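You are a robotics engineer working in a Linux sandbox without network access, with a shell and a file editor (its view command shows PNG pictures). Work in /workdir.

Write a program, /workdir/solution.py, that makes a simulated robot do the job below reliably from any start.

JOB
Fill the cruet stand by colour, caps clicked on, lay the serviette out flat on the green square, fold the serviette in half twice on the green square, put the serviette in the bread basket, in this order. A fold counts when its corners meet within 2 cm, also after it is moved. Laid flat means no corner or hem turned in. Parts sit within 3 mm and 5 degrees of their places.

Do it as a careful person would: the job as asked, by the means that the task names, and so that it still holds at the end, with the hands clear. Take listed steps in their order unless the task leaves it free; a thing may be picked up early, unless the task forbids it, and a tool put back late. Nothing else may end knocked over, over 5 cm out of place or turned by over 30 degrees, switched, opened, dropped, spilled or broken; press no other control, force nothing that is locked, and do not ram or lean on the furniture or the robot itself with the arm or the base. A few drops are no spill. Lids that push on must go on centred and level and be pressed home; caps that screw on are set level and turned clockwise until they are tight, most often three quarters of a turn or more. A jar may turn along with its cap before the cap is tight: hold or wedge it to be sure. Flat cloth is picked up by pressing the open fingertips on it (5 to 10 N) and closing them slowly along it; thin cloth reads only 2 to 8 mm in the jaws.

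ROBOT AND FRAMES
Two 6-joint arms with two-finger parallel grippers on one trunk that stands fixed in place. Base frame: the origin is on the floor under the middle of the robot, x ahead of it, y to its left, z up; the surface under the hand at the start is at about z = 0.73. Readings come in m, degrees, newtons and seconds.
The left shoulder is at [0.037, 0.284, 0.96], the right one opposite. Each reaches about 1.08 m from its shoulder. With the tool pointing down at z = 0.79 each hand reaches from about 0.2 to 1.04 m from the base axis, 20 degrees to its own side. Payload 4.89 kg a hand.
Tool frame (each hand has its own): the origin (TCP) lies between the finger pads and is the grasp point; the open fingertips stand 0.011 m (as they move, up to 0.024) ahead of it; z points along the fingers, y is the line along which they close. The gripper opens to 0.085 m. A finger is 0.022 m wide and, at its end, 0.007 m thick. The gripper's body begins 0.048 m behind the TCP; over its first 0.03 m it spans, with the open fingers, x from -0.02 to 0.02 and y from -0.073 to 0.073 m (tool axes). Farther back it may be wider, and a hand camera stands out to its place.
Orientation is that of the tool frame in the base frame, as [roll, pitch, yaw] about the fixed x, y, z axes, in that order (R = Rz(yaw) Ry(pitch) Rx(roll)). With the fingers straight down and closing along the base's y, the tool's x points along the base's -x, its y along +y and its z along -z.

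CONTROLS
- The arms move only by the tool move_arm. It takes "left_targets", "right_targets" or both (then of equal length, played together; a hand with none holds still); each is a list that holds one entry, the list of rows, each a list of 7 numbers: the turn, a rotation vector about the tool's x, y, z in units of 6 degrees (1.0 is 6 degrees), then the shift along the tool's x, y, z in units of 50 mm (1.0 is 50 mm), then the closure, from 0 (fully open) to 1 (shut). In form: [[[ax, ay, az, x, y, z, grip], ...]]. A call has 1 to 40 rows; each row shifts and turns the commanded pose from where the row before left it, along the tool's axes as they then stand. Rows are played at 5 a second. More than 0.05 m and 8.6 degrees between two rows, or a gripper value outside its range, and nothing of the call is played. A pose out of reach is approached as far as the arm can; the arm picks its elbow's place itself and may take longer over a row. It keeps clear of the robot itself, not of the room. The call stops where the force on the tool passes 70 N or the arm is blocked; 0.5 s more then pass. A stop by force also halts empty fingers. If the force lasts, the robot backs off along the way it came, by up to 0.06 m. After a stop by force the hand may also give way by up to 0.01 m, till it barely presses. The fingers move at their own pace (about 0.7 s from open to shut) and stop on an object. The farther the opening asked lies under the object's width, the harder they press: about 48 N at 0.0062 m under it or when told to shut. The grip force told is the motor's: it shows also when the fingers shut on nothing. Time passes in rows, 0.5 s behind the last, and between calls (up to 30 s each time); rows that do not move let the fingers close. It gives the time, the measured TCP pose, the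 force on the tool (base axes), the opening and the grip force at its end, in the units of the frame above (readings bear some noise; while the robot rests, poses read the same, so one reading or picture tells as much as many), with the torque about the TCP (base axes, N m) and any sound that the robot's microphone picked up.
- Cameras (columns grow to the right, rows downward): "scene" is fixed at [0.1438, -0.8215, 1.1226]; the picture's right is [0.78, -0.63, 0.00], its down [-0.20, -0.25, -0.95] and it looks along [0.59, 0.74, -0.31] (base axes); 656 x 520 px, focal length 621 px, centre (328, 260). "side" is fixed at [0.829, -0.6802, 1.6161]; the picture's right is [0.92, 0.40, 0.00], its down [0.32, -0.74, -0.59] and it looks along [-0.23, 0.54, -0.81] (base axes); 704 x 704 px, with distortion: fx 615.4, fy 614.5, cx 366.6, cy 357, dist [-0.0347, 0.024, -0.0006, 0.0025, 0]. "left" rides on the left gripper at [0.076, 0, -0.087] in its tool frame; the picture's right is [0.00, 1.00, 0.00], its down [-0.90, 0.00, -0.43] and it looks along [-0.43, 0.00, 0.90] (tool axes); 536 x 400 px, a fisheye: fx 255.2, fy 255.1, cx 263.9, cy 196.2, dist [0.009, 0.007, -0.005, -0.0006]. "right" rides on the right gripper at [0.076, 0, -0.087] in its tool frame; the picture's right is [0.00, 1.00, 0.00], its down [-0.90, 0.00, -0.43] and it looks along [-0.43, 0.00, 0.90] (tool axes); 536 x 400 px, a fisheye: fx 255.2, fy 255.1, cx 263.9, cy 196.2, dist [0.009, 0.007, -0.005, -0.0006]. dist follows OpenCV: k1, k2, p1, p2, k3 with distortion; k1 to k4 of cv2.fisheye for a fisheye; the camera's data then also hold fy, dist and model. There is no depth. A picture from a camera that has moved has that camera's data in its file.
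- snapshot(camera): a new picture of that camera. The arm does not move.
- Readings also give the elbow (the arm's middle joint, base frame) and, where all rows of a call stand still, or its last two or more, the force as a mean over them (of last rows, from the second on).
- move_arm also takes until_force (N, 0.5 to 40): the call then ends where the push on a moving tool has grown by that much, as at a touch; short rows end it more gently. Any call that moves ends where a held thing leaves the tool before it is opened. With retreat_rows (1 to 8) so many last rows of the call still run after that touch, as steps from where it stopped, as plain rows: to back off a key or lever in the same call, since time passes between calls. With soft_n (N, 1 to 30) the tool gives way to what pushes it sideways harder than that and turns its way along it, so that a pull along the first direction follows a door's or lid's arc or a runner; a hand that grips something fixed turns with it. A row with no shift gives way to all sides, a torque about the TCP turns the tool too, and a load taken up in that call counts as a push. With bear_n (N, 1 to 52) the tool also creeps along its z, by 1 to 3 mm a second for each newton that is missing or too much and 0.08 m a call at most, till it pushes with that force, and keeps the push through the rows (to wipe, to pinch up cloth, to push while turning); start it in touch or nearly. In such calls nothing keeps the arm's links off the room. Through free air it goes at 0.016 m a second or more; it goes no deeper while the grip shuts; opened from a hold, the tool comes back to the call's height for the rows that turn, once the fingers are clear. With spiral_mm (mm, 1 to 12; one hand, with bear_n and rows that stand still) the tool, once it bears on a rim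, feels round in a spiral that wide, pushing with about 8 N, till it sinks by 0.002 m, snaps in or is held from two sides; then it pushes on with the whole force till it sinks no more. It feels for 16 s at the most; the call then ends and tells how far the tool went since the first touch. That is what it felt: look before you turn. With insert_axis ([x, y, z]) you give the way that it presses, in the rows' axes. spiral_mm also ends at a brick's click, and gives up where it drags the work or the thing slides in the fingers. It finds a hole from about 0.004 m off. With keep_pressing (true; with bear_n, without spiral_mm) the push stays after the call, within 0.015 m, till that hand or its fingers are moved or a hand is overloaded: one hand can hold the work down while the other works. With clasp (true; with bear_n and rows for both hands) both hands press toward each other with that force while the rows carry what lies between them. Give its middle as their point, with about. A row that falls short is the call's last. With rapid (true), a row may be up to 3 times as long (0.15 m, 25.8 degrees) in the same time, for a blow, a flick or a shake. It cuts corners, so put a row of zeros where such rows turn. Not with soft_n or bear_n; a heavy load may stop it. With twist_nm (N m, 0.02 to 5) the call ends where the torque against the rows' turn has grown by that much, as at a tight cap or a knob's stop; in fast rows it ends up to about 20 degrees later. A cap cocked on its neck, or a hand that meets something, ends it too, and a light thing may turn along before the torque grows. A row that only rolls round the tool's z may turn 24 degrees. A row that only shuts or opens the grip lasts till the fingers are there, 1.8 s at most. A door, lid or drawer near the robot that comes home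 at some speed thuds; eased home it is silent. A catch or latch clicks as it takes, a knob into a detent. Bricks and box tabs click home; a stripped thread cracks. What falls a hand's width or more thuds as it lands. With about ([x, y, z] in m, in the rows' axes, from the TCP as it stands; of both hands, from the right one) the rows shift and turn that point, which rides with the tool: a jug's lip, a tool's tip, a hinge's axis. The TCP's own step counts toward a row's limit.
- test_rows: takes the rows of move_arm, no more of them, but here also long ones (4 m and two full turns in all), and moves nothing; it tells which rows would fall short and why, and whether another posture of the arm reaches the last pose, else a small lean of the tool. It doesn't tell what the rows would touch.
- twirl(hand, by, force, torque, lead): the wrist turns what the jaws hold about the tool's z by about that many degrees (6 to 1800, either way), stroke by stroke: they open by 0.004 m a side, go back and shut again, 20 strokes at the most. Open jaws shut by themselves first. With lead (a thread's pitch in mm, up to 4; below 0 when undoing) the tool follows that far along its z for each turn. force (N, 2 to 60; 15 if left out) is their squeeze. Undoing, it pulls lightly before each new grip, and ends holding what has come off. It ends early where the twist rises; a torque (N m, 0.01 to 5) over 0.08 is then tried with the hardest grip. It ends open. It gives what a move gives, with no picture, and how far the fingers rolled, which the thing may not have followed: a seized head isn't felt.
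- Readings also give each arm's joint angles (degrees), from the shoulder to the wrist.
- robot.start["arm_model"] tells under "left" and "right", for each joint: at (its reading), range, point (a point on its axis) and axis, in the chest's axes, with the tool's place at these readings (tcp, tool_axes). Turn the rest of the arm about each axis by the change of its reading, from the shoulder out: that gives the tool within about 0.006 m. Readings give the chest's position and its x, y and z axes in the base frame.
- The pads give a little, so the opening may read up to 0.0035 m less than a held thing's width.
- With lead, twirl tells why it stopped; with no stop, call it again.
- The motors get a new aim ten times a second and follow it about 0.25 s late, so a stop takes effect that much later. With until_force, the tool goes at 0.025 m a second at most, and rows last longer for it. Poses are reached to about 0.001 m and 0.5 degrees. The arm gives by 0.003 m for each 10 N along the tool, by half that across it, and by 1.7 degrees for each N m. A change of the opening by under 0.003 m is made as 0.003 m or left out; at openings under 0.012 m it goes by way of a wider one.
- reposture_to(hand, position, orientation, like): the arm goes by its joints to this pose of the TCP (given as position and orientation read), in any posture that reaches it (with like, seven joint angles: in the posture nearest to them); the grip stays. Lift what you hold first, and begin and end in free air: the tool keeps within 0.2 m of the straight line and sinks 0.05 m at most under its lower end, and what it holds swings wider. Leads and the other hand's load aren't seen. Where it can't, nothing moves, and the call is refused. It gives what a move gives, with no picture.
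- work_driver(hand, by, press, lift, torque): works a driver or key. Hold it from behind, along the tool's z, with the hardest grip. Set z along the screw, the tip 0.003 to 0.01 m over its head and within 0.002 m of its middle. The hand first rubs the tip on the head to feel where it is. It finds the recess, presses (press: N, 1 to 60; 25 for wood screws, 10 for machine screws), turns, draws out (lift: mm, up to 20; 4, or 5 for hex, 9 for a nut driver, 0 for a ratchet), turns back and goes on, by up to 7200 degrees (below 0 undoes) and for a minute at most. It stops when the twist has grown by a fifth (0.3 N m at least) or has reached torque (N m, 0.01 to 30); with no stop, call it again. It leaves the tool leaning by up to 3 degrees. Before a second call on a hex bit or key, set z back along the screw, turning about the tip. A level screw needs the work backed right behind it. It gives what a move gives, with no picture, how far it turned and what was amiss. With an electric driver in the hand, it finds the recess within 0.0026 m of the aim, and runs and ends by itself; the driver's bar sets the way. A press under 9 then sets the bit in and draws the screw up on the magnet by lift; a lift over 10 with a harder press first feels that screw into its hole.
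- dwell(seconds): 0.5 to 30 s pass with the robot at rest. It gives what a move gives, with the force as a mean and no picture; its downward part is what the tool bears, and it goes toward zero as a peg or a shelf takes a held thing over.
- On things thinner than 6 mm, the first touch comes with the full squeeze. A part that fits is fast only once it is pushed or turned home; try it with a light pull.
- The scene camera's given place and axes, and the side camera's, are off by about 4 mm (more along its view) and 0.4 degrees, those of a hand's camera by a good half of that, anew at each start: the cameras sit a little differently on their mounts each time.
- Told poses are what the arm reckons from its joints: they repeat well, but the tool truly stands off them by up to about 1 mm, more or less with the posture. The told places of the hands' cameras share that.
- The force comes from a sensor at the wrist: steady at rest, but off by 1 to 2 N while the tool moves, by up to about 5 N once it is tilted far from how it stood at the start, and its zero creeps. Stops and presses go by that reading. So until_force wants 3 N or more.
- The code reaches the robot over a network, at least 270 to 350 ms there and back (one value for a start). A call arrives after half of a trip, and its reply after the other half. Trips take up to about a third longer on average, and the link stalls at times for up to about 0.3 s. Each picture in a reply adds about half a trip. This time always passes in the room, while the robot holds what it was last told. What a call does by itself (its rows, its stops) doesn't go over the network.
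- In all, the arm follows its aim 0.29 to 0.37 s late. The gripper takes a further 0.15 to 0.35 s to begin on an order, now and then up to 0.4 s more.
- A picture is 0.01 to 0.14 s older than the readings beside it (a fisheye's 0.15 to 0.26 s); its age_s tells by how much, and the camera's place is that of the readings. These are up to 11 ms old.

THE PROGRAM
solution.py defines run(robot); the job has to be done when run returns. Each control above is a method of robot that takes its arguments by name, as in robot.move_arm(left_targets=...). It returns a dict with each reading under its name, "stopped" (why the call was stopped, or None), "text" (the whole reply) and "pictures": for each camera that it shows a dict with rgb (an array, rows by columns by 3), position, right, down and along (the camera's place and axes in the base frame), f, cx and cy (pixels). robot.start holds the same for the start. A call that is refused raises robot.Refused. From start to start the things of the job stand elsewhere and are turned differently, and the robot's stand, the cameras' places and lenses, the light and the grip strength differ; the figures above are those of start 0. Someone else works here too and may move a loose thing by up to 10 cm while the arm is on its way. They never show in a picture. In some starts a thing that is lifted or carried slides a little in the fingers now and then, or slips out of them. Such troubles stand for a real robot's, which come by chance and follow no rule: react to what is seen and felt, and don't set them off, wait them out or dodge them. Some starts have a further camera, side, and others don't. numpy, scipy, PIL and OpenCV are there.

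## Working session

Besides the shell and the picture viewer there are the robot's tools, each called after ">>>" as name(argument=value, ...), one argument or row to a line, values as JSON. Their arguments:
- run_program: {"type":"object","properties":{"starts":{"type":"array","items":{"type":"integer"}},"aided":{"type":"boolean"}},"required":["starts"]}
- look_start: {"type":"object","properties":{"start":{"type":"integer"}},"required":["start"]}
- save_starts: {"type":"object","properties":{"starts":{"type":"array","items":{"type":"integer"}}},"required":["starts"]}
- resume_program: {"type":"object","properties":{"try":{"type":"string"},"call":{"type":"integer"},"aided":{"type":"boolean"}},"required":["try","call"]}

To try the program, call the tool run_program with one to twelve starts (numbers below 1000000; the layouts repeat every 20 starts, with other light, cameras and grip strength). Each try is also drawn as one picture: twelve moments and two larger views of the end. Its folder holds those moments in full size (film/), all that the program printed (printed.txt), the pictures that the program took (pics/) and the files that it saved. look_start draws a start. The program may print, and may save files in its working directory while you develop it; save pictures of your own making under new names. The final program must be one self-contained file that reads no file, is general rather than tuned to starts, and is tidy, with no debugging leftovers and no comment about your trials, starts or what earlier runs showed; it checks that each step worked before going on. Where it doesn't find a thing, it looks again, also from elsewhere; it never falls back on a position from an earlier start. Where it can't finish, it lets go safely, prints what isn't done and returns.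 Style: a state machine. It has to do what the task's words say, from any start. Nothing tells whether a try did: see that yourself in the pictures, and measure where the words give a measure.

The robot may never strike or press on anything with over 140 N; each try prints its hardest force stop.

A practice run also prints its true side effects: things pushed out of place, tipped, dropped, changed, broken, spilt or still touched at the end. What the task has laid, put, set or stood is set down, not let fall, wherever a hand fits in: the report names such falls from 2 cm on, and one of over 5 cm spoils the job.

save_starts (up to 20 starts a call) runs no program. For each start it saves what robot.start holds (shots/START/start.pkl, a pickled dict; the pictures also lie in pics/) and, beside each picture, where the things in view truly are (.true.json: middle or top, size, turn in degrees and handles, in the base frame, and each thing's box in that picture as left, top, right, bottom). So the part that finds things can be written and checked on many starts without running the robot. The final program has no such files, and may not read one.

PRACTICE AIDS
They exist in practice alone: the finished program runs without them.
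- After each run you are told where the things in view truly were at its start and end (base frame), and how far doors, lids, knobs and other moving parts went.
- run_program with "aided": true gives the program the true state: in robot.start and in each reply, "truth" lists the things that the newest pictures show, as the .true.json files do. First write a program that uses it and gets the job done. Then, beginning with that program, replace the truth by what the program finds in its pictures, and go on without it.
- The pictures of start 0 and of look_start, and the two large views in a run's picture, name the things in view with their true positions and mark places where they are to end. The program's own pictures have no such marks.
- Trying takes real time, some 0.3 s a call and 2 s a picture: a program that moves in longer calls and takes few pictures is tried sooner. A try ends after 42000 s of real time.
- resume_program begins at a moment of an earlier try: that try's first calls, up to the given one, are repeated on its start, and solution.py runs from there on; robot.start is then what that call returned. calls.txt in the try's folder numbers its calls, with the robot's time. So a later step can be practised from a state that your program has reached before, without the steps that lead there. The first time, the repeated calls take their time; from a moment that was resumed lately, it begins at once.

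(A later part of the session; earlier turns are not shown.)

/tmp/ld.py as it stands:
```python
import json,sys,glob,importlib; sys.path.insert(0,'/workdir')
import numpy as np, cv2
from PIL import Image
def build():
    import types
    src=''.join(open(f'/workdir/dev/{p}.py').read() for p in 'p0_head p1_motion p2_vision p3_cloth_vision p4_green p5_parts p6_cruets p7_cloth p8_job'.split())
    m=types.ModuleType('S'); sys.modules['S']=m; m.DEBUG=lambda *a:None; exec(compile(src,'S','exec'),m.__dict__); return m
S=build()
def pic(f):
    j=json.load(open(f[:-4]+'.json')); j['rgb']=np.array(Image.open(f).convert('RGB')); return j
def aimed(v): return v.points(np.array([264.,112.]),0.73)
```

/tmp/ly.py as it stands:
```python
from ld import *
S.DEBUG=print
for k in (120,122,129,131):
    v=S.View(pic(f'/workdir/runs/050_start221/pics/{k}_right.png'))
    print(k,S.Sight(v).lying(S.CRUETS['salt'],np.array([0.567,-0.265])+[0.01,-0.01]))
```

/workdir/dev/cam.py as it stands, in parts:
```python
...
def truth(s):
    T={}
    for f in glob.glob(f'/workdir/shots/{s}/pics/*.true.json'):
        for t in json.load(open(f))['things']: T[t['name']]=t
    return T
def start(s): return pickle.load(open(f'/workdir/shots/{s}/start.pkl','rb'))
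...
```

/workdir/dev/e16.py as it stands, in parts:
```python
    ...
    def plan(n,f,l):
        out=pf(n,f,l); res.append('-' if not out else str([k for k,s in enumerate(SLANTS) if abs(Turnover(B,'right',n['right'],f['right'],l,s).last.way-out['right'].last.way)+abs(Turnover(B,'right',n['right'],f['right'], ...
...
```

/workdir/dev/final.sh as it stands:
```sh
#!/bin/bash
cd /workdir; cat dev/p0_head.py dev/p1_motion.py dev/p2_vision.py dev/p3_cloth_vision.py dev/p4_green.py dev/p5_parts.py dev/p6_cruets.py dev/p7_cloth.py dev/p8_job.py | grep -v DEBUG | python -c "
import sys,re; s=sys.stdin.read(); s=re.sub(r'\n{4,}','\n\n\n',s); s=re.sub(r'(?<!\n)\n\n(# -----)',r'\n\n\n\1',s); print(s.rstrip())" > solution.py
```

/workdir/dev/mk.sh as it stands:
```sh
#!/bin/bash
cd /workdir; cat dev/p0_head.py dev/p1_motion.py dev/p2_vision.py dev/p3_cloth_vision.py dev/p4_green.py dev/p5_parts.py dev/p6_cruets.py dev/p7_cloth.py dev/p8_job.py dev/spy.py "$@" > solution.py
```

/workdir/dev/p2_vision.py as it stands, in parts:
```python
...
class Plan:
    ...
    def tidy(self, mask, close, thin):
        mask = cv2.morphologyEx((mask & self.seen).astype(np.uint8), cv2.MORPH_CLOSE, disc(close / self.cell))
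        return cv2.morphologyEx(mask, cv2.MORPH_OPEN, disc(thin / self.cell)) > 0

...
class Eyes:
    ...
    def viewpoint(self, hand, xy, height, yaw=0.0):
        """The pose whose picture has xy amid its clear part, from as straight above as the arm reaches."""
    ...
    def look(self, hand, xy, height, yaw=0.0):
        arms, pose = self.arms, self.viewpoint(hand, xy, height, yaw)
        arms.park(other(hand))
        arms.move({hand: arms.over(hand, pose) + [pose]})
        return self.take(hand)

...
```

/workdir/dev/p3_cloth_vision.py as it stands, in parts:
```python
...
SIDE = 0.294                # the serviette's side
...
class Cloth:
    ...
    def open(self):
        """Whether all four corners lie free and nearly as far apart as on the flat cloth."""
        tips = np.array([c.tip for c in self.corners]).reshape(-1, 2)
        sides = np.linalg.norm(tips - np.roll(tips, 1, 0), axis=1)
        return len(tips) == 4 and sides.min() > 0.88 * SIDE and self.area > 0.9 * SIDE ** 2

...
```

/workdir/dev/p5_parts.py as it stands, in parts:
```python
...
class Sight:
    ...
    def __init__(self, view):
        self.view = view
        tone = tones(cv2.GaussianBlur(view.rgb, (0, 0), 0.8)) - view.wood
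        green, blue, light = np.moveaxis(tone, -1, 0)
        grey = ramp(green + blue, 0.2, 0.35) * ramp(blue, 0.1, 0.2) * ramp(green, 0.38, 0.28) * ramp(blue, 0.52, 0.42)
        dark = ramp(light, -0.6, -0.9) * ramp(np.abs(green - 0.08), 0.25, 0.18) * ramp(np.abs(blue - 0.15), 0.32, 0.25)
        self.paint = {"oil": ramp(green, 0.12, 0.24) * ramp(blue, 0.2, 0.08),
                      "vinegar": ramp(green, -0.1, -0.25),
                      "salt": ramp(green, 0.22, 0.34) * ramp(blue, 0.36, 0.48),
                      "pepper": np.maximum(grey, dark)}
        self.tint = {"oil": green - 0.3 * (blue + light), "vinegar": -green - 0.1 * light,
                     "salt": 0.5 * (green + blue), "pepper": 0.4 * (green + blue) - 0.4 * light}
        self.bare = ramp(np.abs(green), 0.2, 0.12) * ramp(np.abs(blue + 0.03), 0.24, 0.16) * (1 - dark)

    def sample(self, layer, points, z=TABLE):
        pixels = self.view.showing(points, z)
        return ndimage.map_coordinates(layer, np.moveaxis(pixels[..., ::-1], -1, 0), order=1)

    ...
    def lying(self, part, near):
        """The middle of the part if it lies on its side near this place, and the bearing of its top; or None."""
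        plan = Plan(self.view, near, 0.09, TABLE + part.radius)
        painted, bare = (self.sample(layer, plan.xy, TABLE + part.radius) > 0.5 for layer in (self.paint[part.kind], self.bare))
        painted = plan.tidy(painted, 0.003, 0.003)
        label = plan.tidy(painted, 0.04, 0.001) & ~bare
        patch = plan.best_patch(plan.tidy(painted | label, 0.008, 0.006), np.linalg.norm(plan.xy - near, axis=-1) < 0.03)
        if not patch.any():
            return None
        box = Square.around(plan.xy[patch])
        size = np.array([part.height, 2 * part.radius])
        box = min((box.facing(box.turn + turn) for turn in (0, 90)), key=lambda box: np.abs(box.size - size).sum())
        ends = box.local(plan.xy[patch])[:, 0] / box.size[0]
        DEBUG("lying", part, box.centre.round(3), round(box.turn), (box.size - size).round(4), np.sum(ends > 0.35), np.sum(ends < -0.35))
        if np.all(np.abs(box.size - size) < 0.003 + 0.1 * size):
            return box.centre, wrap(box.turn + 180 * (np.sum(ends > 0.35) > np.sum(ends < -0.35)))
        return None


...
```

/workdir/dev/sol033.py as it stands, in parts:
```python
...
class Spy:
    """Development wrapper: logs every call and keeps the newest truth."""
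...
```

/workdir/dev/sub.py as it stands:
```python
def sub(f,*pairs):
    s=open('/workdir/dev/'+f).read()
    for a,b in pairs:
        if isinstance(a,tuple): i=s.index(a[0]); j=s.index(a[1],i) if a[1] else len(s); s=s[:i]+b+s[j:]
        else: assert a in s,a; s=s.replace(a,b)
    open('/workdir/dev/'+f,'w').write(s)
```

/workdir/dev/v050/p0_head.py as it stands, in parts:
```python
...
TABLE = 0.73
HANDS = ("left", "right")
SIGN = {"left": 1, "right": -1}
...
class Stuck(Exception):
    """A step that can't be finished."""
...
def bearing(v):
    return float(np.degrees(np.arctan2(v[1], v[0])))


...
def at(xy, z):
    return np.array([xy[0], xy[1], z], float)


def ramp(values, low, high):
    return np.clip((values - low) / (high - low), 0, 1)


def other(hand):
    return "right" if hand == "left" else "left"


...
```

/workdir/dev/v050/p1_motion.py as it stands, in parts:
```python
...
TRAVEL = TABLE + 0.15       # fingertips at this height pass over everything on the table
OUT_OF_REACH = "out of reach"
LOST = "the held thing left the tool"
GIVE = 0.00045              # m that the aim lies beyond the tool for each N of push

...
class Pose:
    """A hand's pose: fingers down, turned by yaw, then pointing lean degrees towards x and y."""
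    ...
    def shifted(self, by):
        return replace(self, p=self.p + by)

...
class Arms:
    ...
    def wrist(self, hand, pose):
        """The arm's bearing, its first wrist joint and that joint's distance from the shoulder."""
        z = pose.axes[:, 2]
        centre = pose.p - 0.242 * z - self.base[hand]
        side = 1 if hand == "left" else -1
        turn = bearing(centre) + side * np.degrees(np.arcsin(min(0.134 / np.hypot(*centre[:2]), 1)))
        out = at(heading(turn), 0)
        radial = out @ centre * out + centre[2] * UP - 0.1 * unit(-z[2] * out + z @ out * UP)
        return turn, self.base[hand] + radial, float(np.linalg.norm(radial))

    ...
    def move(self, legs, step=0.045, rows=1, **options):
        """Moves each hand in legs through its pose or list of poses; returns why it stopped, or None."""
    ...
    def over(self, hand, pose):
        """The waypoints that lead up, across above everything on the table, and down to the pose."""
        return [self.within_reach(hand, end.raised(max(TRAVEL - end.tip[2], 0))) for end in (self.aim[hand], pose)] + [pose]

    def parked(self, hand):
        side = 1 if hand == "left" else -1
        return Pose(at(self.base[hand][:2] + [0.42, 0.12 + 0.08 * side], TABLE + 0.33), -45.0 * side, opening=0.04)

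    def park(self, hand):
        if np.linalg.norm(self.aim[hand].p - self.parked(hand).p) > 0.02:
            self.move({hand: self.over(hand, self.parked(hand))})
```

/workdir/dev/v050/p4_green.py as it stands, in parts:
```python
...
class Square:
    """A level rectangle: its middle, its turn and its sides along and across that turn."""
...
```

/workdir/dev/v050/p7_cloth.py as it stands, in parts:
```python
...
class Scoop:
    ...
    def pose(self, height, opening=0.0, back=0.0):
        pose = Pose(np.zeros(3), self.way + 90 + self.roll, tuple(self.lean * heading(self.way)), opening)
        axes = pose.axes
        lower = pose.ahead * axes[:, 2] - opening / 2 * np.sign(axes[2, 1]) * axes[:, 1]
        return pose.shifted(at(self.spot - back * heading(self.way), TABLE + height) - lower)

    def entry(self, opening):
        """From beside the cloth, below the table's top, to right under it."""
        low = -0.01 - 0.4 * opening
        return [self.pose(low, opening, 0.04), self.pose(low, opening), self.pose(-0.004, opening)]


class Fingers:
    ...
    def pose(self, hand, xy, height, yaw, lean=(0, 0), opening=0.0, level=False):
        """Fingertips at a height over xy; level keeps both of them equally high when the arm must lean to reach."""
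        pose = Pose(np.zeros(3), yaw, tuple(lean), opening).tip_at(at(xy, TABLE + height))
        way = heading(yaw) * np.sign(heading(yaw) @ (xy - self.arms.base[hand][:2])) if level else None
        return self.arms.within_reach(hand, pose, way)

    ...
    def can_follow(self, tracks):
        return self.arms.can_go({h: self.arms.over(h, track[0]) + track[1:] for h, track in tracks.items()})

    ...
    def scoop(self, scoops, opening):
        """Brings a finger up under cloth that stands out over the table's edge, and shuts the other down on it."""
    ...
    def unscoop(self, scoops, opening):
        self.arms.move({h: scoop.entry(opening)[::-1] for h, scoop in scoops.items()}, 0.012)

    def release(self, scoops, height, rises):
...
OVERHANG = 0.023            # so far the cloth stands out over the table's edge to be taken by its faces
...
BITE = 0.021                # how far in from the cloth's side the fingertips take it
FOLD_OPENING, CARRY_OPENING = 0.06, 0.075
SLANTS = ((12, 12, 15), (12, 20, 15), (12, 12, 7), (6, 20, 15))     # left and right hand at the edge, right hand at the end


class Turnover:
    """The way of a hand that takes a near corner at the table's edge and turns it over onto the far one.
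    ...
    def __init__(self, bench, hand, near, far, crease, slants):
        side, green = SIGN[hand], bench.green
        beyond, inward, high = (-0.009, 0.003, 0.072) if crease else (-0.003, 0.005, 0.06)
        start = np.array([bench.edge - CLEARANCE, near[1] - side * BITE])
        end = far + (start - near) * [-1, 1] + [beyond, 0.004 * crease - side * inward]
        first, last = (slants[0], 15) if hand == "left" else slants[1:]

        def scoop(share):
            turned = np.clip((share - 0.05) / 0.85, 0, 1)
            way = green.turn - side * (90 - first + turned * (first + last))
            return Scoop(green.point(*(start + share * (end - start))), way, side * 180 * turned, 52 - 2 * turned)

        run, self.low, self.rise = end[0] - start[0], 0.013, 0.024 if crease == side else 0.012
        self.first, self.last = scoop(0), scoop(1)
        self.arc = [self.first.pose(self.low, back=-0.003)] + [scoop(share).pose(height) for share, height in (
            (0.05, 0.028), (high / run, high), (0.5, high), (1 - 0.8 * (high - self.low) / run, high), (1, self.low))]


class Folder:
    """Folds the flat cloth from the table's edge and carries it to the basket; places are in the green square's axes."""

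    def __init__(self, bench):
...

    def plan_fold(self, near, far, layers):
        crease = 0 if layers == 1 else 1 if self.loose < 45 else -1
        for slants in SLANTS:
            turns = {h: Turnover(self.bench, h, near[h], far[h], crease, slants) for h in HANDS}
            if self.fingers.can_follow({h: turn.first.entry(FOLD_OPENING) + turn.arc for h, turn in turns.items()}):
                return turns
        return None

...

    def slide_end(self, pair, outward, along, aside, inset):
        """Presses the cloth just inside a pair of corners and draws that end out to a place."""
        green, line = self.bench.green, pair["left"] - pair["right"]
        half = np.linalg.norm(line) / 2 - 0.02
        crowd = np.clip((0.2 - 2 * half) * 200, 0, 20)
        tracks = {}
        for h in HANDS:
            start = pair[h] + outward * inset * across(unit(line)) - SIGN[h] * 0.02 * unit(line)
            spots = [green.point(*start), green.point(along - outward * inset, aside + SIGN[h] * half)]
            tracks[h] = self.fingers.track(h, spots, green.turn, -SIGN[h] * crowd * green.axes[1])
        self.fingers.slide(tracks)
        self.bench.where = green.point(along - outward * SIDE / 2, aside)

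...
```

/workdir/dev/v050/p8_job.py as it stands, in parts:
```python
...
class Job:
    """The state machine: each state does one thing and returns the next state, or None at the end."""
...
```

View /tmp/ly2.png

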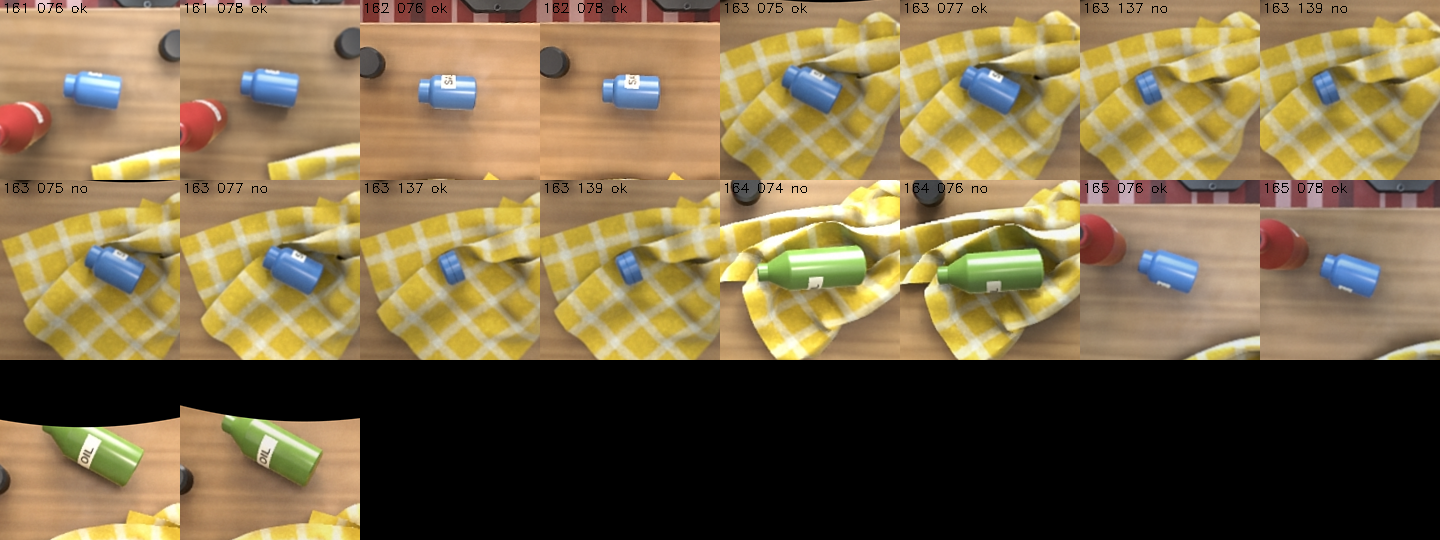

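```bash
cd /workdir/dev; python - <<'E'
from sub import sub
sub('p5_parts.py',('''        self.bare = ramp(''','''        self.pure = dict(self.paint, oil=self.paint["oil"] * ramp(green, 0.3, 0.42))      # without the serviette's yellow
        self.bare = ramp('''),
('''        painted, bare = (self.sample(layer, plan.xy, TABLE + part.radius) > 0.5 for layer in (self.paint[part.kind], self.bare))
        painted = plan.tidy(painted, 0.003, 0.003)
        label = plan.tidy(painted, 0.04, 0.001) & ~bare
''','''        shows = lambda layer: self.sample(layer, plan.xy, TABLE + part.radius) > 0.5
        painted = plan.tidy(shows(self.pure[part.kind]), 0.003, 0.003)
        label = plan.tidy(painted, 0.04, 0.001) & ~shows(self.bare)
'''))
E
cd /tmp; python ly2.py | grep oil; python ly.py | grep -v ^lying
```

```text
032_start164 074_right.png oil cruet (array([-2.,  2.]), -85) (array([ 0.532, -0.083]), 95, array([ 0.006 , -0.0019]), np.int64(526), np.int64(250))
032_start164 076_right.png oil cruet (array([-0.,  0.]), -86) (array([ 0.534, -0.085]), 94, array([ 0.0047, -0.0017]), np.int64(548), np.int64(270))
032_start166 077_right.png oil cruet (array([-3.,  5.]), -118) (array([ 0.43 , -0.148]), 62, array([-0.0101, -0.0021]), np.int64(466), np.int64(137))
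032_start166 081_right.png oil cruet (array([-7., -1.]), -119) (array([ 0.426, -0.154]), 61, array([-0.0008, -0.0027]), np.int64(534), np.int64(194))
120 (array([ 0.56525   , -0.26475003]), np.float64(45.0))
122 (array([ 0.56607556, -0.2669043 ]), np.float64(43.602821350097656))
129 (array([ 0.56400006, -0.26700003]), np.float64(45.0))
131 (array([ 0.56431348, -0.26827728]), np.float64(43.53120422363281))
```

```bash
cd /workdir; cat dev/e31.py; cat runs/051_start226/log.txt | cut -c1-260 | tail -40; cat dev/lab7.py | head -80
```

```text
def run(robot):
    print(robot.start['text']); r=Spy(robot); arms=Arms(r)
    arms.aim['left']=replace(arms.measured('left'),yaw=arms.aim['left'].yaw)
    print(arms.aim)
    for by in ((0,0,-0.018),(0,0,0.03),(-0.02,0,0),(0,0.03,0),(0,0,0.05)):
        print('BY',by,r.test_rows(**arms.targets(arms.paths({'left':arms.aim['left'].shifted(np.array(by))},0.012,8)))['text'][:600])
        arms.move({'left':arms.aim['left'].shifted(np.array(by))},0.012)
        print('   ',arms.reply['stopped'],arms.reply['left_position'],arms.reply['left_ft_force'],arms.reply['left_joint angles'],arms.reply['left_elbow'])
        print([l for l in arms.reply['text'].split('\n') if not l.startswith(('clock','left_','right_','left joints','right joints','chest','stopped','taken'))])
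#1 t5 c568.2 test_rows   every row is in reach
#2 t22 c570.2 mv   L[0.3546, 0.3148, 0.7317] F[1.6, 0.2, 1.7] w0.0605
#3 t26 c570.2 test_rows   left hand would fall short: row 2, 3 (row 2: the arm would meet the robot's body; short by 0.004 m and 0.0 degrees; no clear posture reaches the last pose from here; it does with the tool turned by [-15.0, -3.0, 0.0] degrees about the
#4 t41 c572.1 mv   L[0.3543, 0.3144, 0.7478] F[1.8, 0.2, 1.3] w0.0605 left hand out of reach, approached as far as the arm can: row 2 (row 2: the arm would meet the robot's body; short by 0.004 m and 0.0 degrees)
#5 t46 c572.1 test_rows   left hand would fall short: row 1, 2 (row 1: the arm would meet the robot's body; short by 0.01 m and 0.0 degrees; no clear posture reaches the last pose from here; it does with the tool turned by [-15.0, -3.0, 0.0] degrees about the 
#6 t58 c573.9 mv   L[0.3545, 0.3145, 0.7478] F[1.6, 0.2, 1.1] w0.0605 left hand out of reach, approached as far as the arm can: row 1 (row 1: the arm would meet the robot's body; short by 0.01 m and 0.0 degrees)
#7 t62 c573.9 test_rows   every row is in reach
#8 t79 c575.9 mv   L[0.3543, 0.3444, 0.7487] F[1.6, -0.4, 1.9] w0.0605
#9 t83 c575.9 test_rows   every row is in reach
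#10 t103 c578.5 mv   L[0.354, 0.3442, 0.7986] F[1.8, -0.1, 1.0] w0.0605
def DEBUG(*a): log('  D',*a)
def draw(cloth,tag,truth=None):
    draw.k=getattr(draw,'k',0)+1; pl=cloth.plan
    im=np.clip(pl.rgb,0,255).astype(np.uint8)[:,:,::-1].copy(); px=lambda q:tuple(map(int,((np.asarray(q)[:2]-pl.origin)/pl.cell)[::-1].round()))
    if truth:
        for i,q in enumerate(truth['own_corners']): cv2.circle(im,px(q),3,(255,0,0),-1); cv2.putText(im,str(i),px(np.array(q[:2])+0.004),0,0.6,(255,0,0),2)
    for w in getattr(cloth,'wedges',[]):
        ok=any(w is c for c in cloth.corners)
        if ok: cv2.circle(im,px(w.tip),9,(0,0,0),2)
        elif w.match>0.55: cv2.circle(im,px(w.tip),9,(0,0,255),2)
    c=px(cloth.centre if cloth.found else pl.xy[320,320]); x0,y0=np.clip(np.array(c)-220,0,im.shape[0]-440); im=im[y0:y0+440,x0:x0+440].copy()
    cv2.putText(im,tag+(f" {truth['lies_open']}" if truth else ''),(5,428),0,1.3,(0,0,255),4); cv2.imwrite(f'look_{draw.k:02d}.png',im)
TAG=['heap']; STORY=[]
def traced(cls,**names):
    for name,letter in names.items():
        def wrap_(f,name=name,letter=letter):
            def g(s,*a,**k):
                log('DO',name,'call',s.arms.robot.n); TAG[0]=name[:7]; STORY.append(letter); return f(s,*a,**k)
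            return g
        setattr(cls,name,wrap_(getattr(cls,name)))
traced(Spreader,square_up='q',tease='t',lift_and_lay='L',set_down='!',strip='p',spin='o',shake_out='H')
traced(Folder,to_edge='e',draw_back='b',fold='F',turn_half='u',corners_to_edge='c',into_basket='B')
traced(Cruets,find_stand='S',take_stock='k',pick='.',put_back='<',take_off='^',search='y',turn_upright='T')
def corners(r): return str((np.array(r.truth['serviette']['own_corners'])*1e3).round().astype(int).tolist()).replace(' ','') if 'serviette' in r.truth else ''
_look=Bench.look
def look_(s,*a,**k):
    cl=_look(s,*a,**k); r=s.arms.robot; t=r.truth.get('serviette'); draw(cl,TAG[0],t); b=cl.box(); o=b.outside(cl.outline)
    log('LOOK',draw.k,TAG[0],'A%.4f'%cl.area,len(cl.corners),len(list(cl.hems())),'open',cl.open,'flat',cl.flat(0.008),'f2',cl.folded(2),'f4',cl.folded(4),'box',b.size.round(3),round(b.turn),round(o.min(),3),round(o.max(),3),'pic',r.n)
    if t:
        C=np.array(t['own_corners']); d=lambda i,j:round(np.linalg.norm(C[i]-C[j])*1e3); log('TRUE',t['lies_open'],t['top_z'],corners(r),'sides',[d(i,i-1) for i in range(4)],'diags',d(0,2),d(1,3))
    return cl
Bench.look=look_
_pinch=Fingers.pinch
def pinch_(s,hand,*a,**k):
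    try: _pinch(s,hand,*a,**k)
    finally: log('P',hand,s.arms.width(hand))
Fingers.pinch=pinch_
_release=Fingers.release
def release_(s,*a,**k):
    r=s.arms.robot; r.snapshot(camera='scene'); log('ARCEND',corners(r)); _release(s,*a,**k)
Fingers.release=release_
_take=Eyes.take
def take_(s,hand):
    v=_take(s,hand); r=s.arms.robot; SHOWN.append(dict(n=r.n,hand=hand,state=STATE[0],mount=s.mount[hand].tolist(),truth={k:{a:t[a] for a in('centre','yaw','tilt','foot_top_z','own_corners') if a in t} for k,t in r.truth.items() if 'cruet' in k or 'cap' in k or k in('serviette','bread basket')})); json.dump(SHOWN,open('shown.json','w')); return v
import json,traceback
SHOWN=[]; STATE=['']; Eyes.take=take_
def drive(job,state,until=None,limit=9000):
    r=job.arms.robot
    try:
        while state and state!=until:
            if time.time()-r.t0>limit: return 'TIME'
            STATE[0]=state.__name__; log('STATE',state.__name__,job.part if 'part' in state.__name__ else '','call',r.n); state=state()
        return 'ok'
    except Exception as e:
        log(traceback.format_exc()); return 'FAIL '+repr(e)
```

```bash
cd /workdir; cat dev/res0.py; cat dev/spy.py | head -60; ls shots | tr '\n' ' '; cat dev/e28.py; cat dev/e20.py
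```

```text
def setup(robot):
    r=Spy(robot); job=Job(r); b=job.bench
    rep=r.snapshot(camera='scene')
    m=next((v for k,v in MOUNTS.items() if gap(k,r.truth['cruet stand']['centre'])<0.002),None)
    if m: job.eyes.mount={h:np.array(m[h]) for h in HANDS}
    else: say('no mount')
    b.green=Square(r.truth['green square']['top'][:2],0,(0.38,0.38)); b.edge=-0.23
    if 'basket' in r.truth: b.basket=Square(r.truth['basket']['top'][:2],0,(0.2,0.2))
    b.where=np.array(r.truth['serviette']['centre'][:2]); job.cruets.home={p:None for p in PARTS}
    return r,job
def state(r,tag,cam='scene'):
    if cam: r.snapshot(camera=cam)
    C=np.array(r.truth['serviette']['own_corners']); d=lambda i,j:round(np.linalg.norm(C[i]-C[j])*1e3)
    say(tag,'#%d'%r.n,corners(r),[d(i,i-1) for i in range(4)],d(0,2),d(1,3))

import time
LOG=open('log.txt','w')
def log(*a): print(*a,file=LOG,flush=True)
def say(*a): print(*a,flush=True); log(*a)
class Spy:
    """Development wrapper: logs every call and keeps the newest truth."""
    def __init__(s,robot):
        s.r=robot; s.start=robot.start; s.Refused=robot.Refused; s.n=0; s.truth={}; s.note(robot.start); s.t0=time.time(); s.clock=robot.start['clock']
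    def note(s,rep):
        for t in rep.get('truth') or []: s.truth[t['name']]=t
    def __getattr__(s,name):
        def f(**k):
            rep=getattr(s.r,name)(**k); s.last=rep; s.n+=1; s.note(rep); c=rep.get('clock',s.clock)
            opts={a:b for a,b in k.items() if not a.endswith('_targets')}
            st=(rep.get('stopped') or '').replace('the force on the tool changed by as much as was asked; the commanded pose now lies on the row\'s line, as far along as the tool got','touch')
            log(f"#{s.n} t{time.time()-s.t0:.0f} c{c:.1f} {name if name!='move_arm' else 'mv'} {opts or ''} {st}",
              *[f"{h[0].upper()}{rep[h+'_position']} F{rep[h+'_ft_force']} w{rep[h+'_grip_width']}" for h in('left','right') if h+'_targets' in k and h+'_position' in rep],
              *[l for l in rep['text'].split('\n') if not l.startswith(('clock','left_','right_','left joints','right joints','chest','stopped','taken'))])
            s.clock=c
            return rep
        return f
0 1 10 11 12 13 14 15 16 17 18 19 2 3 4 5 6 7 8 9 def run(robot):
    r=Spy(robot); job=Job(r); job.cruets.missing=lambda:[]
    res=drive(job,job.survey,until=job.find_stand); job.bench.find_basket(); res=drive(job,job.check_cloth,limit=LIMIT)
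    if res=='ok':
        for h in HANDS: job.arms.park(h)
    t=r.truth.get('serviette'); C=np.array(t['own_corners'])
    print(res,'layers',job.layers,'spread',round(max(np.linalg.norm(a-b) for a in C for b in C)*1e3),''.join(STORY),round(r.clock),round(time.time()-r.t0))
LIMIT=4800
def run(robot):
    r=Spy(robot); job=Job(r); res=drive(job,job.survey,limit=LIMIT)
    if res=='ok':
        for h in HANDS: job.arms.park(h)
    t=r.truth.get('serviette'); C=np.array(t['own_corners'])
    print(res,'layers',job.layers,'spread',round(max(np.linalg.norm(a-b) for a in C for b in C)*1e3),''.join(STORY),round(r.clock),round(time.time()-r.t0))
LIMIT=7200
```

```bash
cd /workdir; python - <<'E'
import json,pickle,glob
for k in range(20):
    T={}
    for f in glob.glob(f'shots/{k}/pics/*.true.json'):
        d=json.load(open(f)); d=d if isinstance(d,list) else d.get('things',d)
        for t in d: T[t['name']]=t
    s=pickle.load(open(f'shots/{k}/start.pkl','rb'))
    g=T.get('green square',{})
    print(k,g.get('top'),g.get('yaw'),s['chest position'],s['arm_model']['left']['point'][0])
E
```

```text
0 [0.7, 0.35, 0.73] -90.0 [0.0001, -0.0, 0.96] [0.06, 0.42, 0.0]
1 [0.7, 0.3, 0.73] -90.0 [0.0001, 0.0, 0.9598] [0.06, 0.42, 0.0]
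2 [0.7, 0.15, 0.73] -90.0 [-0.0, -0.0, 0.96] [0.06, 0.42, 0.0]
3 [0.6, 0.3, 0.73] -90.0 [-0.0002, 0.0001, 0.9599] [0.06, 0.42, 0.0]
4 [0.6, 0.3, 0.73] -90.0 [-0.0001, 0.0001, 0.9602] [0.06, 0.42, 0.0]
5 [0.7, 0.25, 0.73] -90.0 [0.0001, 0.0002, 0.9601] [0.06, 0.42, 0.0]
6 [0.6, 0.25, 0.73] -90.0 [0.0002, 0.0002, 0.9598] [0.06, 0.42, 0.0]
7 [0.7, 0.25, 0.73] -90.0 [-0.0001, 0.0001, 0.9601] [0.06, 0.42, 0.0]
8 [0.6, 0.3, 0.73] -90.0 [-0.0, -0.0001, 0.9599] [0.06, 0.42, 0.0]
9 [0.65, 0.2, 0.73] -90.0 [0.0, 0.0, 0.96] [0.06, 0.42, 0.0]
10 [0.7, 0.25, 0.73] -90.0 [0.0, -0.0001, 0.9598] [0.06, 0.42, 0.0]
11 [0.65, 0.25, 0.73] -90.0 [0.0001, -0.0001, 0.9597] [0.06, 0.42, 0.0]
12 [0.7, 0.25, 0.73] -90.0 [0.0001, 0.0001, 0.96] [0.06, 0.42, 0.0]
13 [0.7, 0.3, 0.73] -90.0 [0.0001, -0.0, 0.9599] [0.06, 0.42, 0.0]
14 [0.65, 0.25, 0.73] -90.0 [0.0001, -0.0, 0.9599] [0.06, 0.42, 0.0]
15 [0.6, 0.3, 0.73] -90.0 [-0.0, -0.0, 0.96] [0.06, 0.42, 0.0]
16 [0.6, 0.2, 0.73] -90.0 [0.0002, 0.0002, 0.96] [0.06, 0.42, 0.0]
17 [0.6, 0.25, 0.73] -90.0 [-0.0001, 0.0, 0.96] [0.06, 0.42, 0.0]
18 [0.6, 0.35, 0.73] -90.0 [-0.0001, 0.0, 0.9601] [0.06, 0.42, 0.0]
19 [0.6, 0.25, 0.73] -90.0 [-0.0001, -0.0, 0.96] [0.06, 0.42, 0.0]
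```

```bash
cd /workdir; cat > dev/e32.py <<'E'
def run(robot):
    r=Spy(robot); job=Job(r); b=job.bench; arms=job.arms
    b.green=Square(r.truth['green square']['top'][:2],0,(0.38,0.38)); b.edge=-0.23
    arms.move({h:Pose(np.array([0.5,0.3 if h=='left' else 0.0,0.92])) for h in HANDS})
    print(b.green.centre)
    for layers,crease in ((1,0),(2,1)):
        half=SIDE/2/layers; room=0.19-half-0.008
        for lane in np.linspace(-room,room,4*layers):
            near,far=[{h:np.array([b.edge-OVERHANG+run,lane+SIGN[h]*half]) for h in HANDS} for run in (0,SIDE)]
            row=[]
            for slants in SLANTS:
                turns={h:Turnover(b,h,near[h],far[h],crease,slants) for h in HANDS}
                res='--'
                for m in (0,0.005,0.01):
                    ok=b.fingers.can_follow({h:[p.shifted(np.array([-m,0,0])) for p in t.first.entry(FOLD_OPENING)+t.arc] for h,t in turns.items()})
                    if not ok:
                        t=r.last['text']; res=res+('L' if 'left hand would' in t else '')+('R' if 'right hand would' in t else ''); break
                    res='%2d'%(m*1e3)
                row.append(res.ljust(4))
            print(layers,'%.3f'%(b.green.centre[1]+lane),*row,flush=True)
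E
dev/mk.sh dev/lab7.py dev/e32.py
```

```text
(no output)
```

>>> run_program(
  starts=[16,6,3,18],
  aided=true,
)

```text
start 16: the program ran to its end; ended at 34 s after 77 calls; force stops 0; side effects: none; picture: runs/052_start16/film.png
truly, at the start (base frame, m): cruet stand middle [0.57, -0.478, 0.742], turned -90.0 degrees; oil cruet middle [0.493, -0.563, 0.78], turned -84.0 degrees; vinegar cruet middle [0.469, -0.367, 0.78], turned -82.0 degrees; salt cruet middle [0.483, -0.443, 0.757], turned -125.0 degrees; pepper cruet middle [0.495, -0.5, 0.757], turned -90.0 degrees; oil cap middle [0.417, -0.423, 0.739], turned 116.0 degrees; vinegar cap middle [0.424, -0.519, 0.739], turned 0.0 degrees; salt cap middle [0.41, -0.621, 0.739], turned -110.0 degrees; pepper cap middle [0.419, -0.293, 0.739], turned -129.0 degrees; serviette middle [0.564, -0.155, 0.746], its own corners [[0.568, -0.09, 0.731], [0.493, -0.134, 0.731], [0.558, -0.286, 0.731], [0.648, -0.158, 0.731]], 31% lying open; green square top [0.6, 0.2, 0.73], turned -90.0 degrees; basket top [0.738, -0.437, 0.734], turned -96.0 degrees; bread basket middle [0.738, -0.437, 0.75], turned -96.0 degrees
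truly, at the end (base frame, m): cruet stand middle [0.57, -0.478, 0.742], turned -90.0 degrees; oil cruet middle [0.493, -0.563, 0.78], turned -84.0 degrees; vinegar cruet middle [0.469, -0.367, 0.78], turned -82.0 degrees; salt cruet middle [0.483, -0.443, 0.757], turned -125.0 degrees; pepper cruet middle [0.495, -0.5, 0.757], turned -90.0 degrees; oil cap middle [0.417, -0.423, 0.739], turned 116.0 degrees; vinegar cap middle [0.424, -0.519, 0.739], turned 0.0 degrees; salt cap middle [0.41, -0.621, 0.739], turned -110.0 degrees; pepper cap middle [0.419, -0.293, 0.739], turned -129.0 degrees; serviette middle [0.564, -0.155, 0.746], its own corners [[0.568, -0.09, 0.731], [0.493, -0.134, 0.731], [0.558, -0.286, 0.731], [0.648, -0.158, 0.731]], 31% lying open; green square top [0.6, 0.2, 0.73], turned -90.0 degrees; basket top [0.738, -0.437, 0.734], turned -96.0 degrees
[0.6 0.2]
1 0.165 --L  --LR --L  --R 
1 0.188 --L  --LR --L  --R 
1 0.212  5L  --R   5L  --R 
1 0.235 10    0R  10    0R 
2 0.091 --L  --LR --L  --LR
2 0.122 --L  --LR --L  --LR
2 0.153 --L  --LR --L  --LR
2 0.184 --L  --L  --L   0LR
2 0.216 --L  --L  --L   5LR
2 0.247 --L  --L  --L  10  
2 0.278  0L   0L   0L  10  
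2 0.308 10   10   10   10

start 6: the program ran to its end; ended at 39 s after 105 calls; force stops 0; side effects: none; picture: runs/052_start6/film.png
truly, at the start (base frame, m): cruet stand middle [0.595, -0.428, 0.742], turned -93.0 degrees; oil cruet middle [0.502, -0.518, 0.78], turned 84.0 degrees; vinegar cruet middle [0.5, -0.297, 0.78], turned -91.0 degrees; salt cruet middle [0.506, -0.378, 0.757], turned 110.0 degrees; pepper cruet middle [0.482, -0.454, 0.757], turned -108.0 degrees; oil cap middle [0.45, -0.362, 0.739], turned -65.0 degrees; vinegar cap middle [0.4, -0.486, 0.739], turned 48.0 degrees; salt cap middle [0.392, -0.54, 0.739], turned -14.0 degrees; pepper cap middle [0.446, -0.202, 0.739], turned 38.0 degrees; serviette middle [0.571, -0.112, 0.746], its own corners [[0.562, -0.04, 0.73], [0.495, -0.11, 0.731], [0.567, -0.246, 0.731], [0.692, -0.115, 0.731]], 34% lying open; green square top [0.6, 0.25, 0.73], turned -90.0 degrees; basket top [0.753, -0.428, 0.734], turned -91.0 degrees
truly, at the end (base frame, m): cruet stand middle [0.595, -0.428, 0.742], turned -93.0 degrees; oil cruet middle [0.502, -0.518, 0.78], turned 84.0 degrees; vinegar cruet middle [0.5, -0.297, 0.78], turned -91.0 degrees; salt cruet middle [0.506, -0.378, 0.757], turned 110.0 degrees; pepper cruet middle [0.482, -0.454, 0.757], turned -108.0 degrees; oil cap middle [0.45, -0.362, 0.739], turned -65.0 degrees; vinegar cap middle [0.4, -0.486, 0.739], turned 48.0 degrees; salt cap middle [0.392, -0.54, 0.739], turned -14.0 degrees; pepper cap middle [0.446, -0.202, 0.739], turned 38.0 degrees; serviette middle [0.571, -0.112, 0.746], its own corners [[0.562, -0.04, 0.73], [0.495, -0.11, 0.731], [0.567, -0.246, 0.731], [0.692, -0.115, 0.731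]], 34% lying open; green square top [0.6, 0.25, 0.73], turned -90.0 degrees; basket top [0.753, -0.428, 0.734], turned -91.0 degrees
[0.6  0.25]
1 0.215 10   --R  10   --R 
1 0.238 10    0R  10    0R 
1 0.262 10    5R  10    5R 
1 0.285 10    5R  10    5R 
2 0.141 --L  --LR --L  --LR
2 0.172 --L  --L  --L   0LR
2 0.203 --L  --L  --L   0L 
2 0.234 --L  --L  --L  10  
2 0.266 --L  --L  --L  10  
2 0.296 10   10   10   10  
2 0.328 10   10   10   10  
2 0.359 10   10   10   10

start 3: the program ran to its end; ended at 51 s after 126 calls; force stops 0; side effects: none; picture: runs/052_start3/film.png
truly, at the start (base frame, m): cruet stand middle [0.596, -0.388, 0.742], turned -87.0 degrees; oil cruet middle [0.492, -0.487, 0.78], turned -100.0 degrees; vinegar cruet middle [0.462, -0.246, 0.78], turned -96.0 degrees; salt cruet middle [0.508, -0.314, 0.757], turned -64.0 degrees; pepper cruet middle [0.472, -0.406, 0.757], turned 138.0 degrees; oil cap middle [0.451, -0.324, 0.739], turned -31.0 degrees; vinegar cap middle [0.397, -0.378, 0.739], turned 156.0 degrees; salt cap middle [0.422, -0.468, 0.739], turned 154.0 degrees; pepper cap middle [0.456, -0.158, 0.739], turned -132.0 degrees; serviette middle [0.564, -0.033, 0.746], its own corners [[0.553, 0.028, 0.731], [0.49, -0.031, 0.731], [0.534, -0.181, 0.731], [0.688, -0.049, 0.731]], 37% lying open; green square top [0.6, 0.3, 0.73], turned -90.0 degrees; basket top [0.753, -0.37, 0.734], turned -90.0 degrees; bread basket middle [0.753, -0.37, 0.75], turned -90.0 degrees
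truly, at the end (base frame, m): cruet stand middle [0.596, -0.388, 0.742], turned -87.0 degrees; oil cruet middle [0.492, -0.487, 0.78], turned -100.0 degrees; vinegar cruet middle [0.462, -0.246, 0.78], turned -96.0 degrees; salt cruet middle [0.508, -0.314, 0.757], turned -64.0 degrees; pepper cruet middle [0.472, -0.406, 0.757], turned 138.0 degrees; oil cap middle [0.451, -0.324, 0.739], turned -31.0 degrees; vinegar cap middle [0.397, -0.378, 0.739], turned 156.0 degrees; salt cap middle [0.422, -0.468, 0.739], turned 154.0 degrees; pepper cap middle [0.456, -0.158, 0.739], turned -132.0 degrees; serviette middle [0.564, -0.033, 0.746], its own corners [[0.553, 0.028, 0.731], [0.49, -0.031, 0.731], [0.534, -0.181, 0.731], [0.688, -0.049, 0.731]], 37% lying open; green square top [0.6, 0.3, 0.73], turned -90.0 degrees; basket top [0.753, -0.37, 0.734], turned -90.0 degrees
[0.6 0.3]
1 0.265 10    5R  10    5R 
1 0.288 10    5R  10    5R 
1 0.312 10   10   10   10  
1 0.335 10   10   10   10  
2 0.191 --L  --L  --L   0L 
2 0.222 --L  --L  --L   5L 
2 0.254 --L  --L  --L  10  
2 0.284  5L   5L   5L  10  
2 0.316 10   10   10   10  
2 0.347 10   10   10   10  
2 0.378 10   10   10   10  
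2 0.408 10   10   10   10

start 18: the program ran to its end; ended at 60 s after 136 calls; force stops 0; side effects: none; picture: runs/052_start18/film.png
truly, at the start (base frame, m): cruet stand middle [0.586, -0.313, 0.742], turned -97.0 degrees; oil cruet middle [0.47, -0.45, 0.78], turned -58.0 degrees; vinegar cruet middle [0.419, -0.154, 0.78], turned 76.0 degrees; salt cruet middle [0.481, -0.242, 0.757], turned -83.0 degrees; pepper cruet middle [0.481, -0.309, 0.757], turned -92.0 degrees; oil cap middle [0.411, -0.315, 0.739], turned -37.0 degrees; vinegar cap middle [0.493, -0.359, 0.739], turned 61.0 degrees; salt cap middle [0.392, -0.414, 0.739], turned 79.0 degrees; pepper cap middle [0.415, -0.244, 0.739], turned 114.0 degrees; serviette middle [0.571, -0.003, 0.746], its own corners [[0.594, 0.06, 0.731], [0.504, 0.034, 0.733], [0.533, -0.123, 0.731], [0.647, 0.004, 0.731]], 31% lying open; green square top [0.6, 0.35, 0.73], turned -90.0 degrees; basket top [0.753, -0.32, 0.734], turned -90.0 degrees; bread basket middle [0.753, -0.32, 0.75], turned -90.0 degrees
truly, at the end (base frame, m): cruet stand middle [0.586, -0.313, 0.742], turned -97.0 degrees; oil cruet middle [0.47, -0.45, 0.78], turned -58.0 degrees; vinegar cruet middle [0.419, -0.154, 0.78], turned 76.0 degrees; salt cruet middle [0.481, -0.242, 0.757], turned -83.0 degrees; pepper cruet middle [0.481, -0.309, 0.757], turned -92.0 degrees; oil cap middle [0.411, -0.315, 0.739], turned -37.0 degrees; vinegar cap middle [0.493, -0.359, 0.739], turned 61.0 degrees; salt cap middle [0.392, -0.414, 0.739], turned 79.0 degrees; pepper cap middle [0.415, -0.244, 0.739], turned 114.0 degrees; serviette middle [0.571, -0.003, 0.746], its own corners [[0.594, 0.06, 0.731],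 [0.504, 0.034, 0.733], [0.533, -0.123, 0.731], [0.647, 0.004, 0.731]], 31% lying open; green square top [0.6, 0.35, 0.73], turned -90.0 degrees; basket top [0.753, -0.32, 0.734], turned -90.0 degrees; bread basket middle [0.753, -0.32, 0.75], turned -90.0 degrees
[0.6  0.35]
1 0.315 10   10   10   10  
1 0.338 10   10   10   10  
1 0.362 10   10   10   10  
1 0.385 10   10   10   10  
2 0.241 --L  --L  --L  10  
2 0.272  0L   0L   0L  10  
2 0.303 10   10   10   10  
2 0.334 10   10   10   10  
2 0.365 10   10   10   10  
2 0.396 10   10   10   10  
2 0.427 10   10   10   10  
2 0.459 10    5R  10    5R
```

```bash
cd /workdir/dev; python - <<'E'
from sub import sub
sub('p1_motion.py',('''    def parked(self, hand):
        side = 1 if hand == "left" else -1
        return Pose(at(self.base[hand][:2] + [0.42, 0.12 + 0.08 * side], TABLE + 0.33), -45.0 * side, opening=0.04)
''','''    def travel(self, hand, pose):
        """Goes to the pose over everything on the table; an arm that is cramped against the robot steps outwards first."""
        for _ in range(3):
            self.move({hand: self.over(hand, pose) + [pose]})
            if CRAMPED not in self.reply["text"] or np.linalg.norm(self.aim[hand].p - pose.p) < 0.03:
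                break
            self.move({hand: self.aim[hand].shifted(at((0, 0.03 * SIGN[hand]), 0))}, 0.012)

    def parked(self, hand):
        side = SIGN[hand]
        return Pose(at(self.base[hand][:2] + [0.42, 0.12 + 0.08 * side], TABLE + 0.33), -45.0 * side, opening=0.04)
'''),
('''            self.move({hand: self.over(hand, self.parked(hand))})
''','''            self.travel(hand, self.parked(hand))
'''),
('''OUT_OF_REACH = "out of reach"
''','''OUT_OF_REACH = "out of reach"
CRAMPED = "would meet"
'''),
('''        side = 1 if hand == "left" else -1
        turn = bearing(centre) + side * np''','''        turn = bearing(centre) + SIGN[hand] * np'''))
sub('p2_vision.py',('''        arms, pose = self.arms, self.viewpoint(hand, xy, height, yaw)
        arms.park(other(hand))
        arms.move({hand: arms.over(hand, pose) + [pose]})
''','''        self.arms.park(other(hand))
        self.arms.travel(hand, self.viewpoint(hand, xy, height, yaw))
'''))
sub('p7_cloth.py',('''        self.arms.move({h: scoop.entry(opening)[::-1] for h, scoop in scoops.items()}, 0.012)
''','''        for stage in (2, 1, 0):
            self.arms.move({h: scoop.entry(opening)[stage] for h, scoop in scoops.items()}, 0.012)
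'''),
(('    def plan_fold(','    def slide_end('),'''    def plan_fold(self, near, far, layers, spares=SPARES):
        """The hands' ways for a fold, with as much room to spare towards the robot as can be had; or None."""
        crease = 0 if layers == 1 else 1 if self.loose < 45 else -1
        for spare, slants in itertools.product(spares, SLANTS):
            turns = {h: Turnover(self.bench, h, near[h], far[h], crease, slants) for h in HANDS}
            if all(self.fingers.can_follow({h: turn.track(nearer) for h, turn in turns.items()}) for nearer in (spare, 0)):
                return turns
        return None

    def lane(self, layers):
        """Where across the green square both arms can best fold a cloth of so many layers."""
        green, half = self.bench.green, SIDE / 2 / layers
        room = green.size[1] / 2 - half - 0.008
        ideal = lambda lane: [{h: np.array([self.bench.edge - OVERHANG + run, lane + SIGN[h] * half]) for h in HANDS}
                              for run in (0, SIDE)]
        for spare in SPARES:
            if layers not in self.lanes:
                good = [lane for lane in np.linspace(-room, room, 7 * layers) if self.plan_fold(*ideal(lane), layers, [spare])]
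                self.lanes.update({layers: np.mean(good)} if good else {})
        if layers not in self.lanes:
            raise Stuck("the arms can't reach round the table's edge")
        return self.lanes[layers]

'''),
('''(0.5, high), (1 - 0.8 * (high - self.low) / run, high), (1, self.low))]
''','''(0.5, high), (1 - 0.8 * (high - self.low) / run, high), (1, self.low))]

    def track(self, nearer):
        """All its poses, moved so much nearer to the robot."""
        return [pose.shifted(at((-nearer, 0), 0)) for pose in self.first.entry(FOLD_OPENING) + self.arc]
'''),
('''FOLD_OPENING, CARRY_OPENING = 0.06, 0.075
''','''FOLD_OPENING, CARRY_OPENING = 0.06, 0.075
SPARES = (0.008, 0.004, 0.0)
'''))
E
grep -h -o "would meet[^;)]*" /workdir/runs/*/log.txt | sort | uniq -c; grep -h -o "out of reach, approached as far as the arm can: [^)]*)" /workdir/runs/04*/log.txt | sed 's/[0-9.]\+/N/g' | sort | uniq -c
```

```text
    146 would meet the other arm
    640 would meet the robot's body
      5 out of reach, approached as far as the arm can: row N (row N: the arm would meet the other arm; short by N m and N degrees)
```

```bash
cd /workdir/dev; python - <<'E'
from sub import sub
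sub('p7_cloth.py',(('    def lane(self','    def slide_end('),'''    def lane(self, layers):
        """Where across the green square both arms can best fold a cloth of so many layers."""
        if layers not in self.lanes:
            green, half = self.bench.green, SIDE / 2 / layers
            room = green.size[1] / 2 - half - 0.008
            lanes = np.linspace(-room, room, 7 * layers)
            ideal = lambda lane: [{h: np.array([self.bench.edge - OVERHANG + run, lane + SIGN[h] * half]) for h in HANDS}
                                  for run in (0, SIDE)]
            for spare in SPARES:
                good = [lane for lane in lanes if self.plan_fold(*ideal(lane), layers, [spare])]
                if good:
                    break
            else:
                raise Stuck("the arms can't reach round the table's edge")
            self.lanes[layers] = np.mean(good)
        return self.lanes[layers]

'''))
E
cd /workdir; ls runs/050_start223/pics/*left.png | tail -8; tail -30 runs/050_start223/calls.txt | tr '\n' ';'; python - <<'E'
from PIL import Image
import glob
fs=sorted(glob.glob('/workdir/runs/050_start223/pics/*left.png'))[-6:]
W=Image.new('RGB',(536*3,400*2))
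for i,f in enumerate(fs): W.paste(Image.open(f).convert('RGB'),((i%3)*536,(i//3)*400))
W.save('/tmp/l223.png')
E
```

```text
runs/050_start223/pics/397_left.png
runs/050_start223/pics/399_left.png
runs/050_start223/pics/402_left.png
runs/050_start223/pics/404_left.png
runs/050_start223/pics/406_left.png
runs/050_start223/pics/408_left.png
runs/050_start223/pics/410_left.png
runs/050_start223/pics/416_left.png
341 755.6 s test_rows;342 756.0 s test_rows;343 759.0 s move_arm;344 760.3 s move_arm;345 762.1 s move_arm;346 765.4 s move_arm;347 766.8 s move_arm;348 770.0 s move_arm;349 770.3 s snapshot;350 772.7 s move_arm;351 773.0 s snapshot;352 775.4 s move_arm;353 775.7 s snapshot;354 778.1 s move_arm;355 778.4 s snapshot;356 781.3 s move_arm;357 781.6 s snapshot;358 783.9 s move_arm;359 784.2 s snapshot;360 786.5 s move_arm;361 786.8 s snapshot;362 789.2 s move_arm;363 789.5 s snapshot;364 790.4 s test_rows;365 790.8 s test_rows;366 791.2 s test_rows;367 791.5 s test_rows;368 794.4 s move_arm;369 794.8 s snapshot;370 799.1 s move_arm;
```

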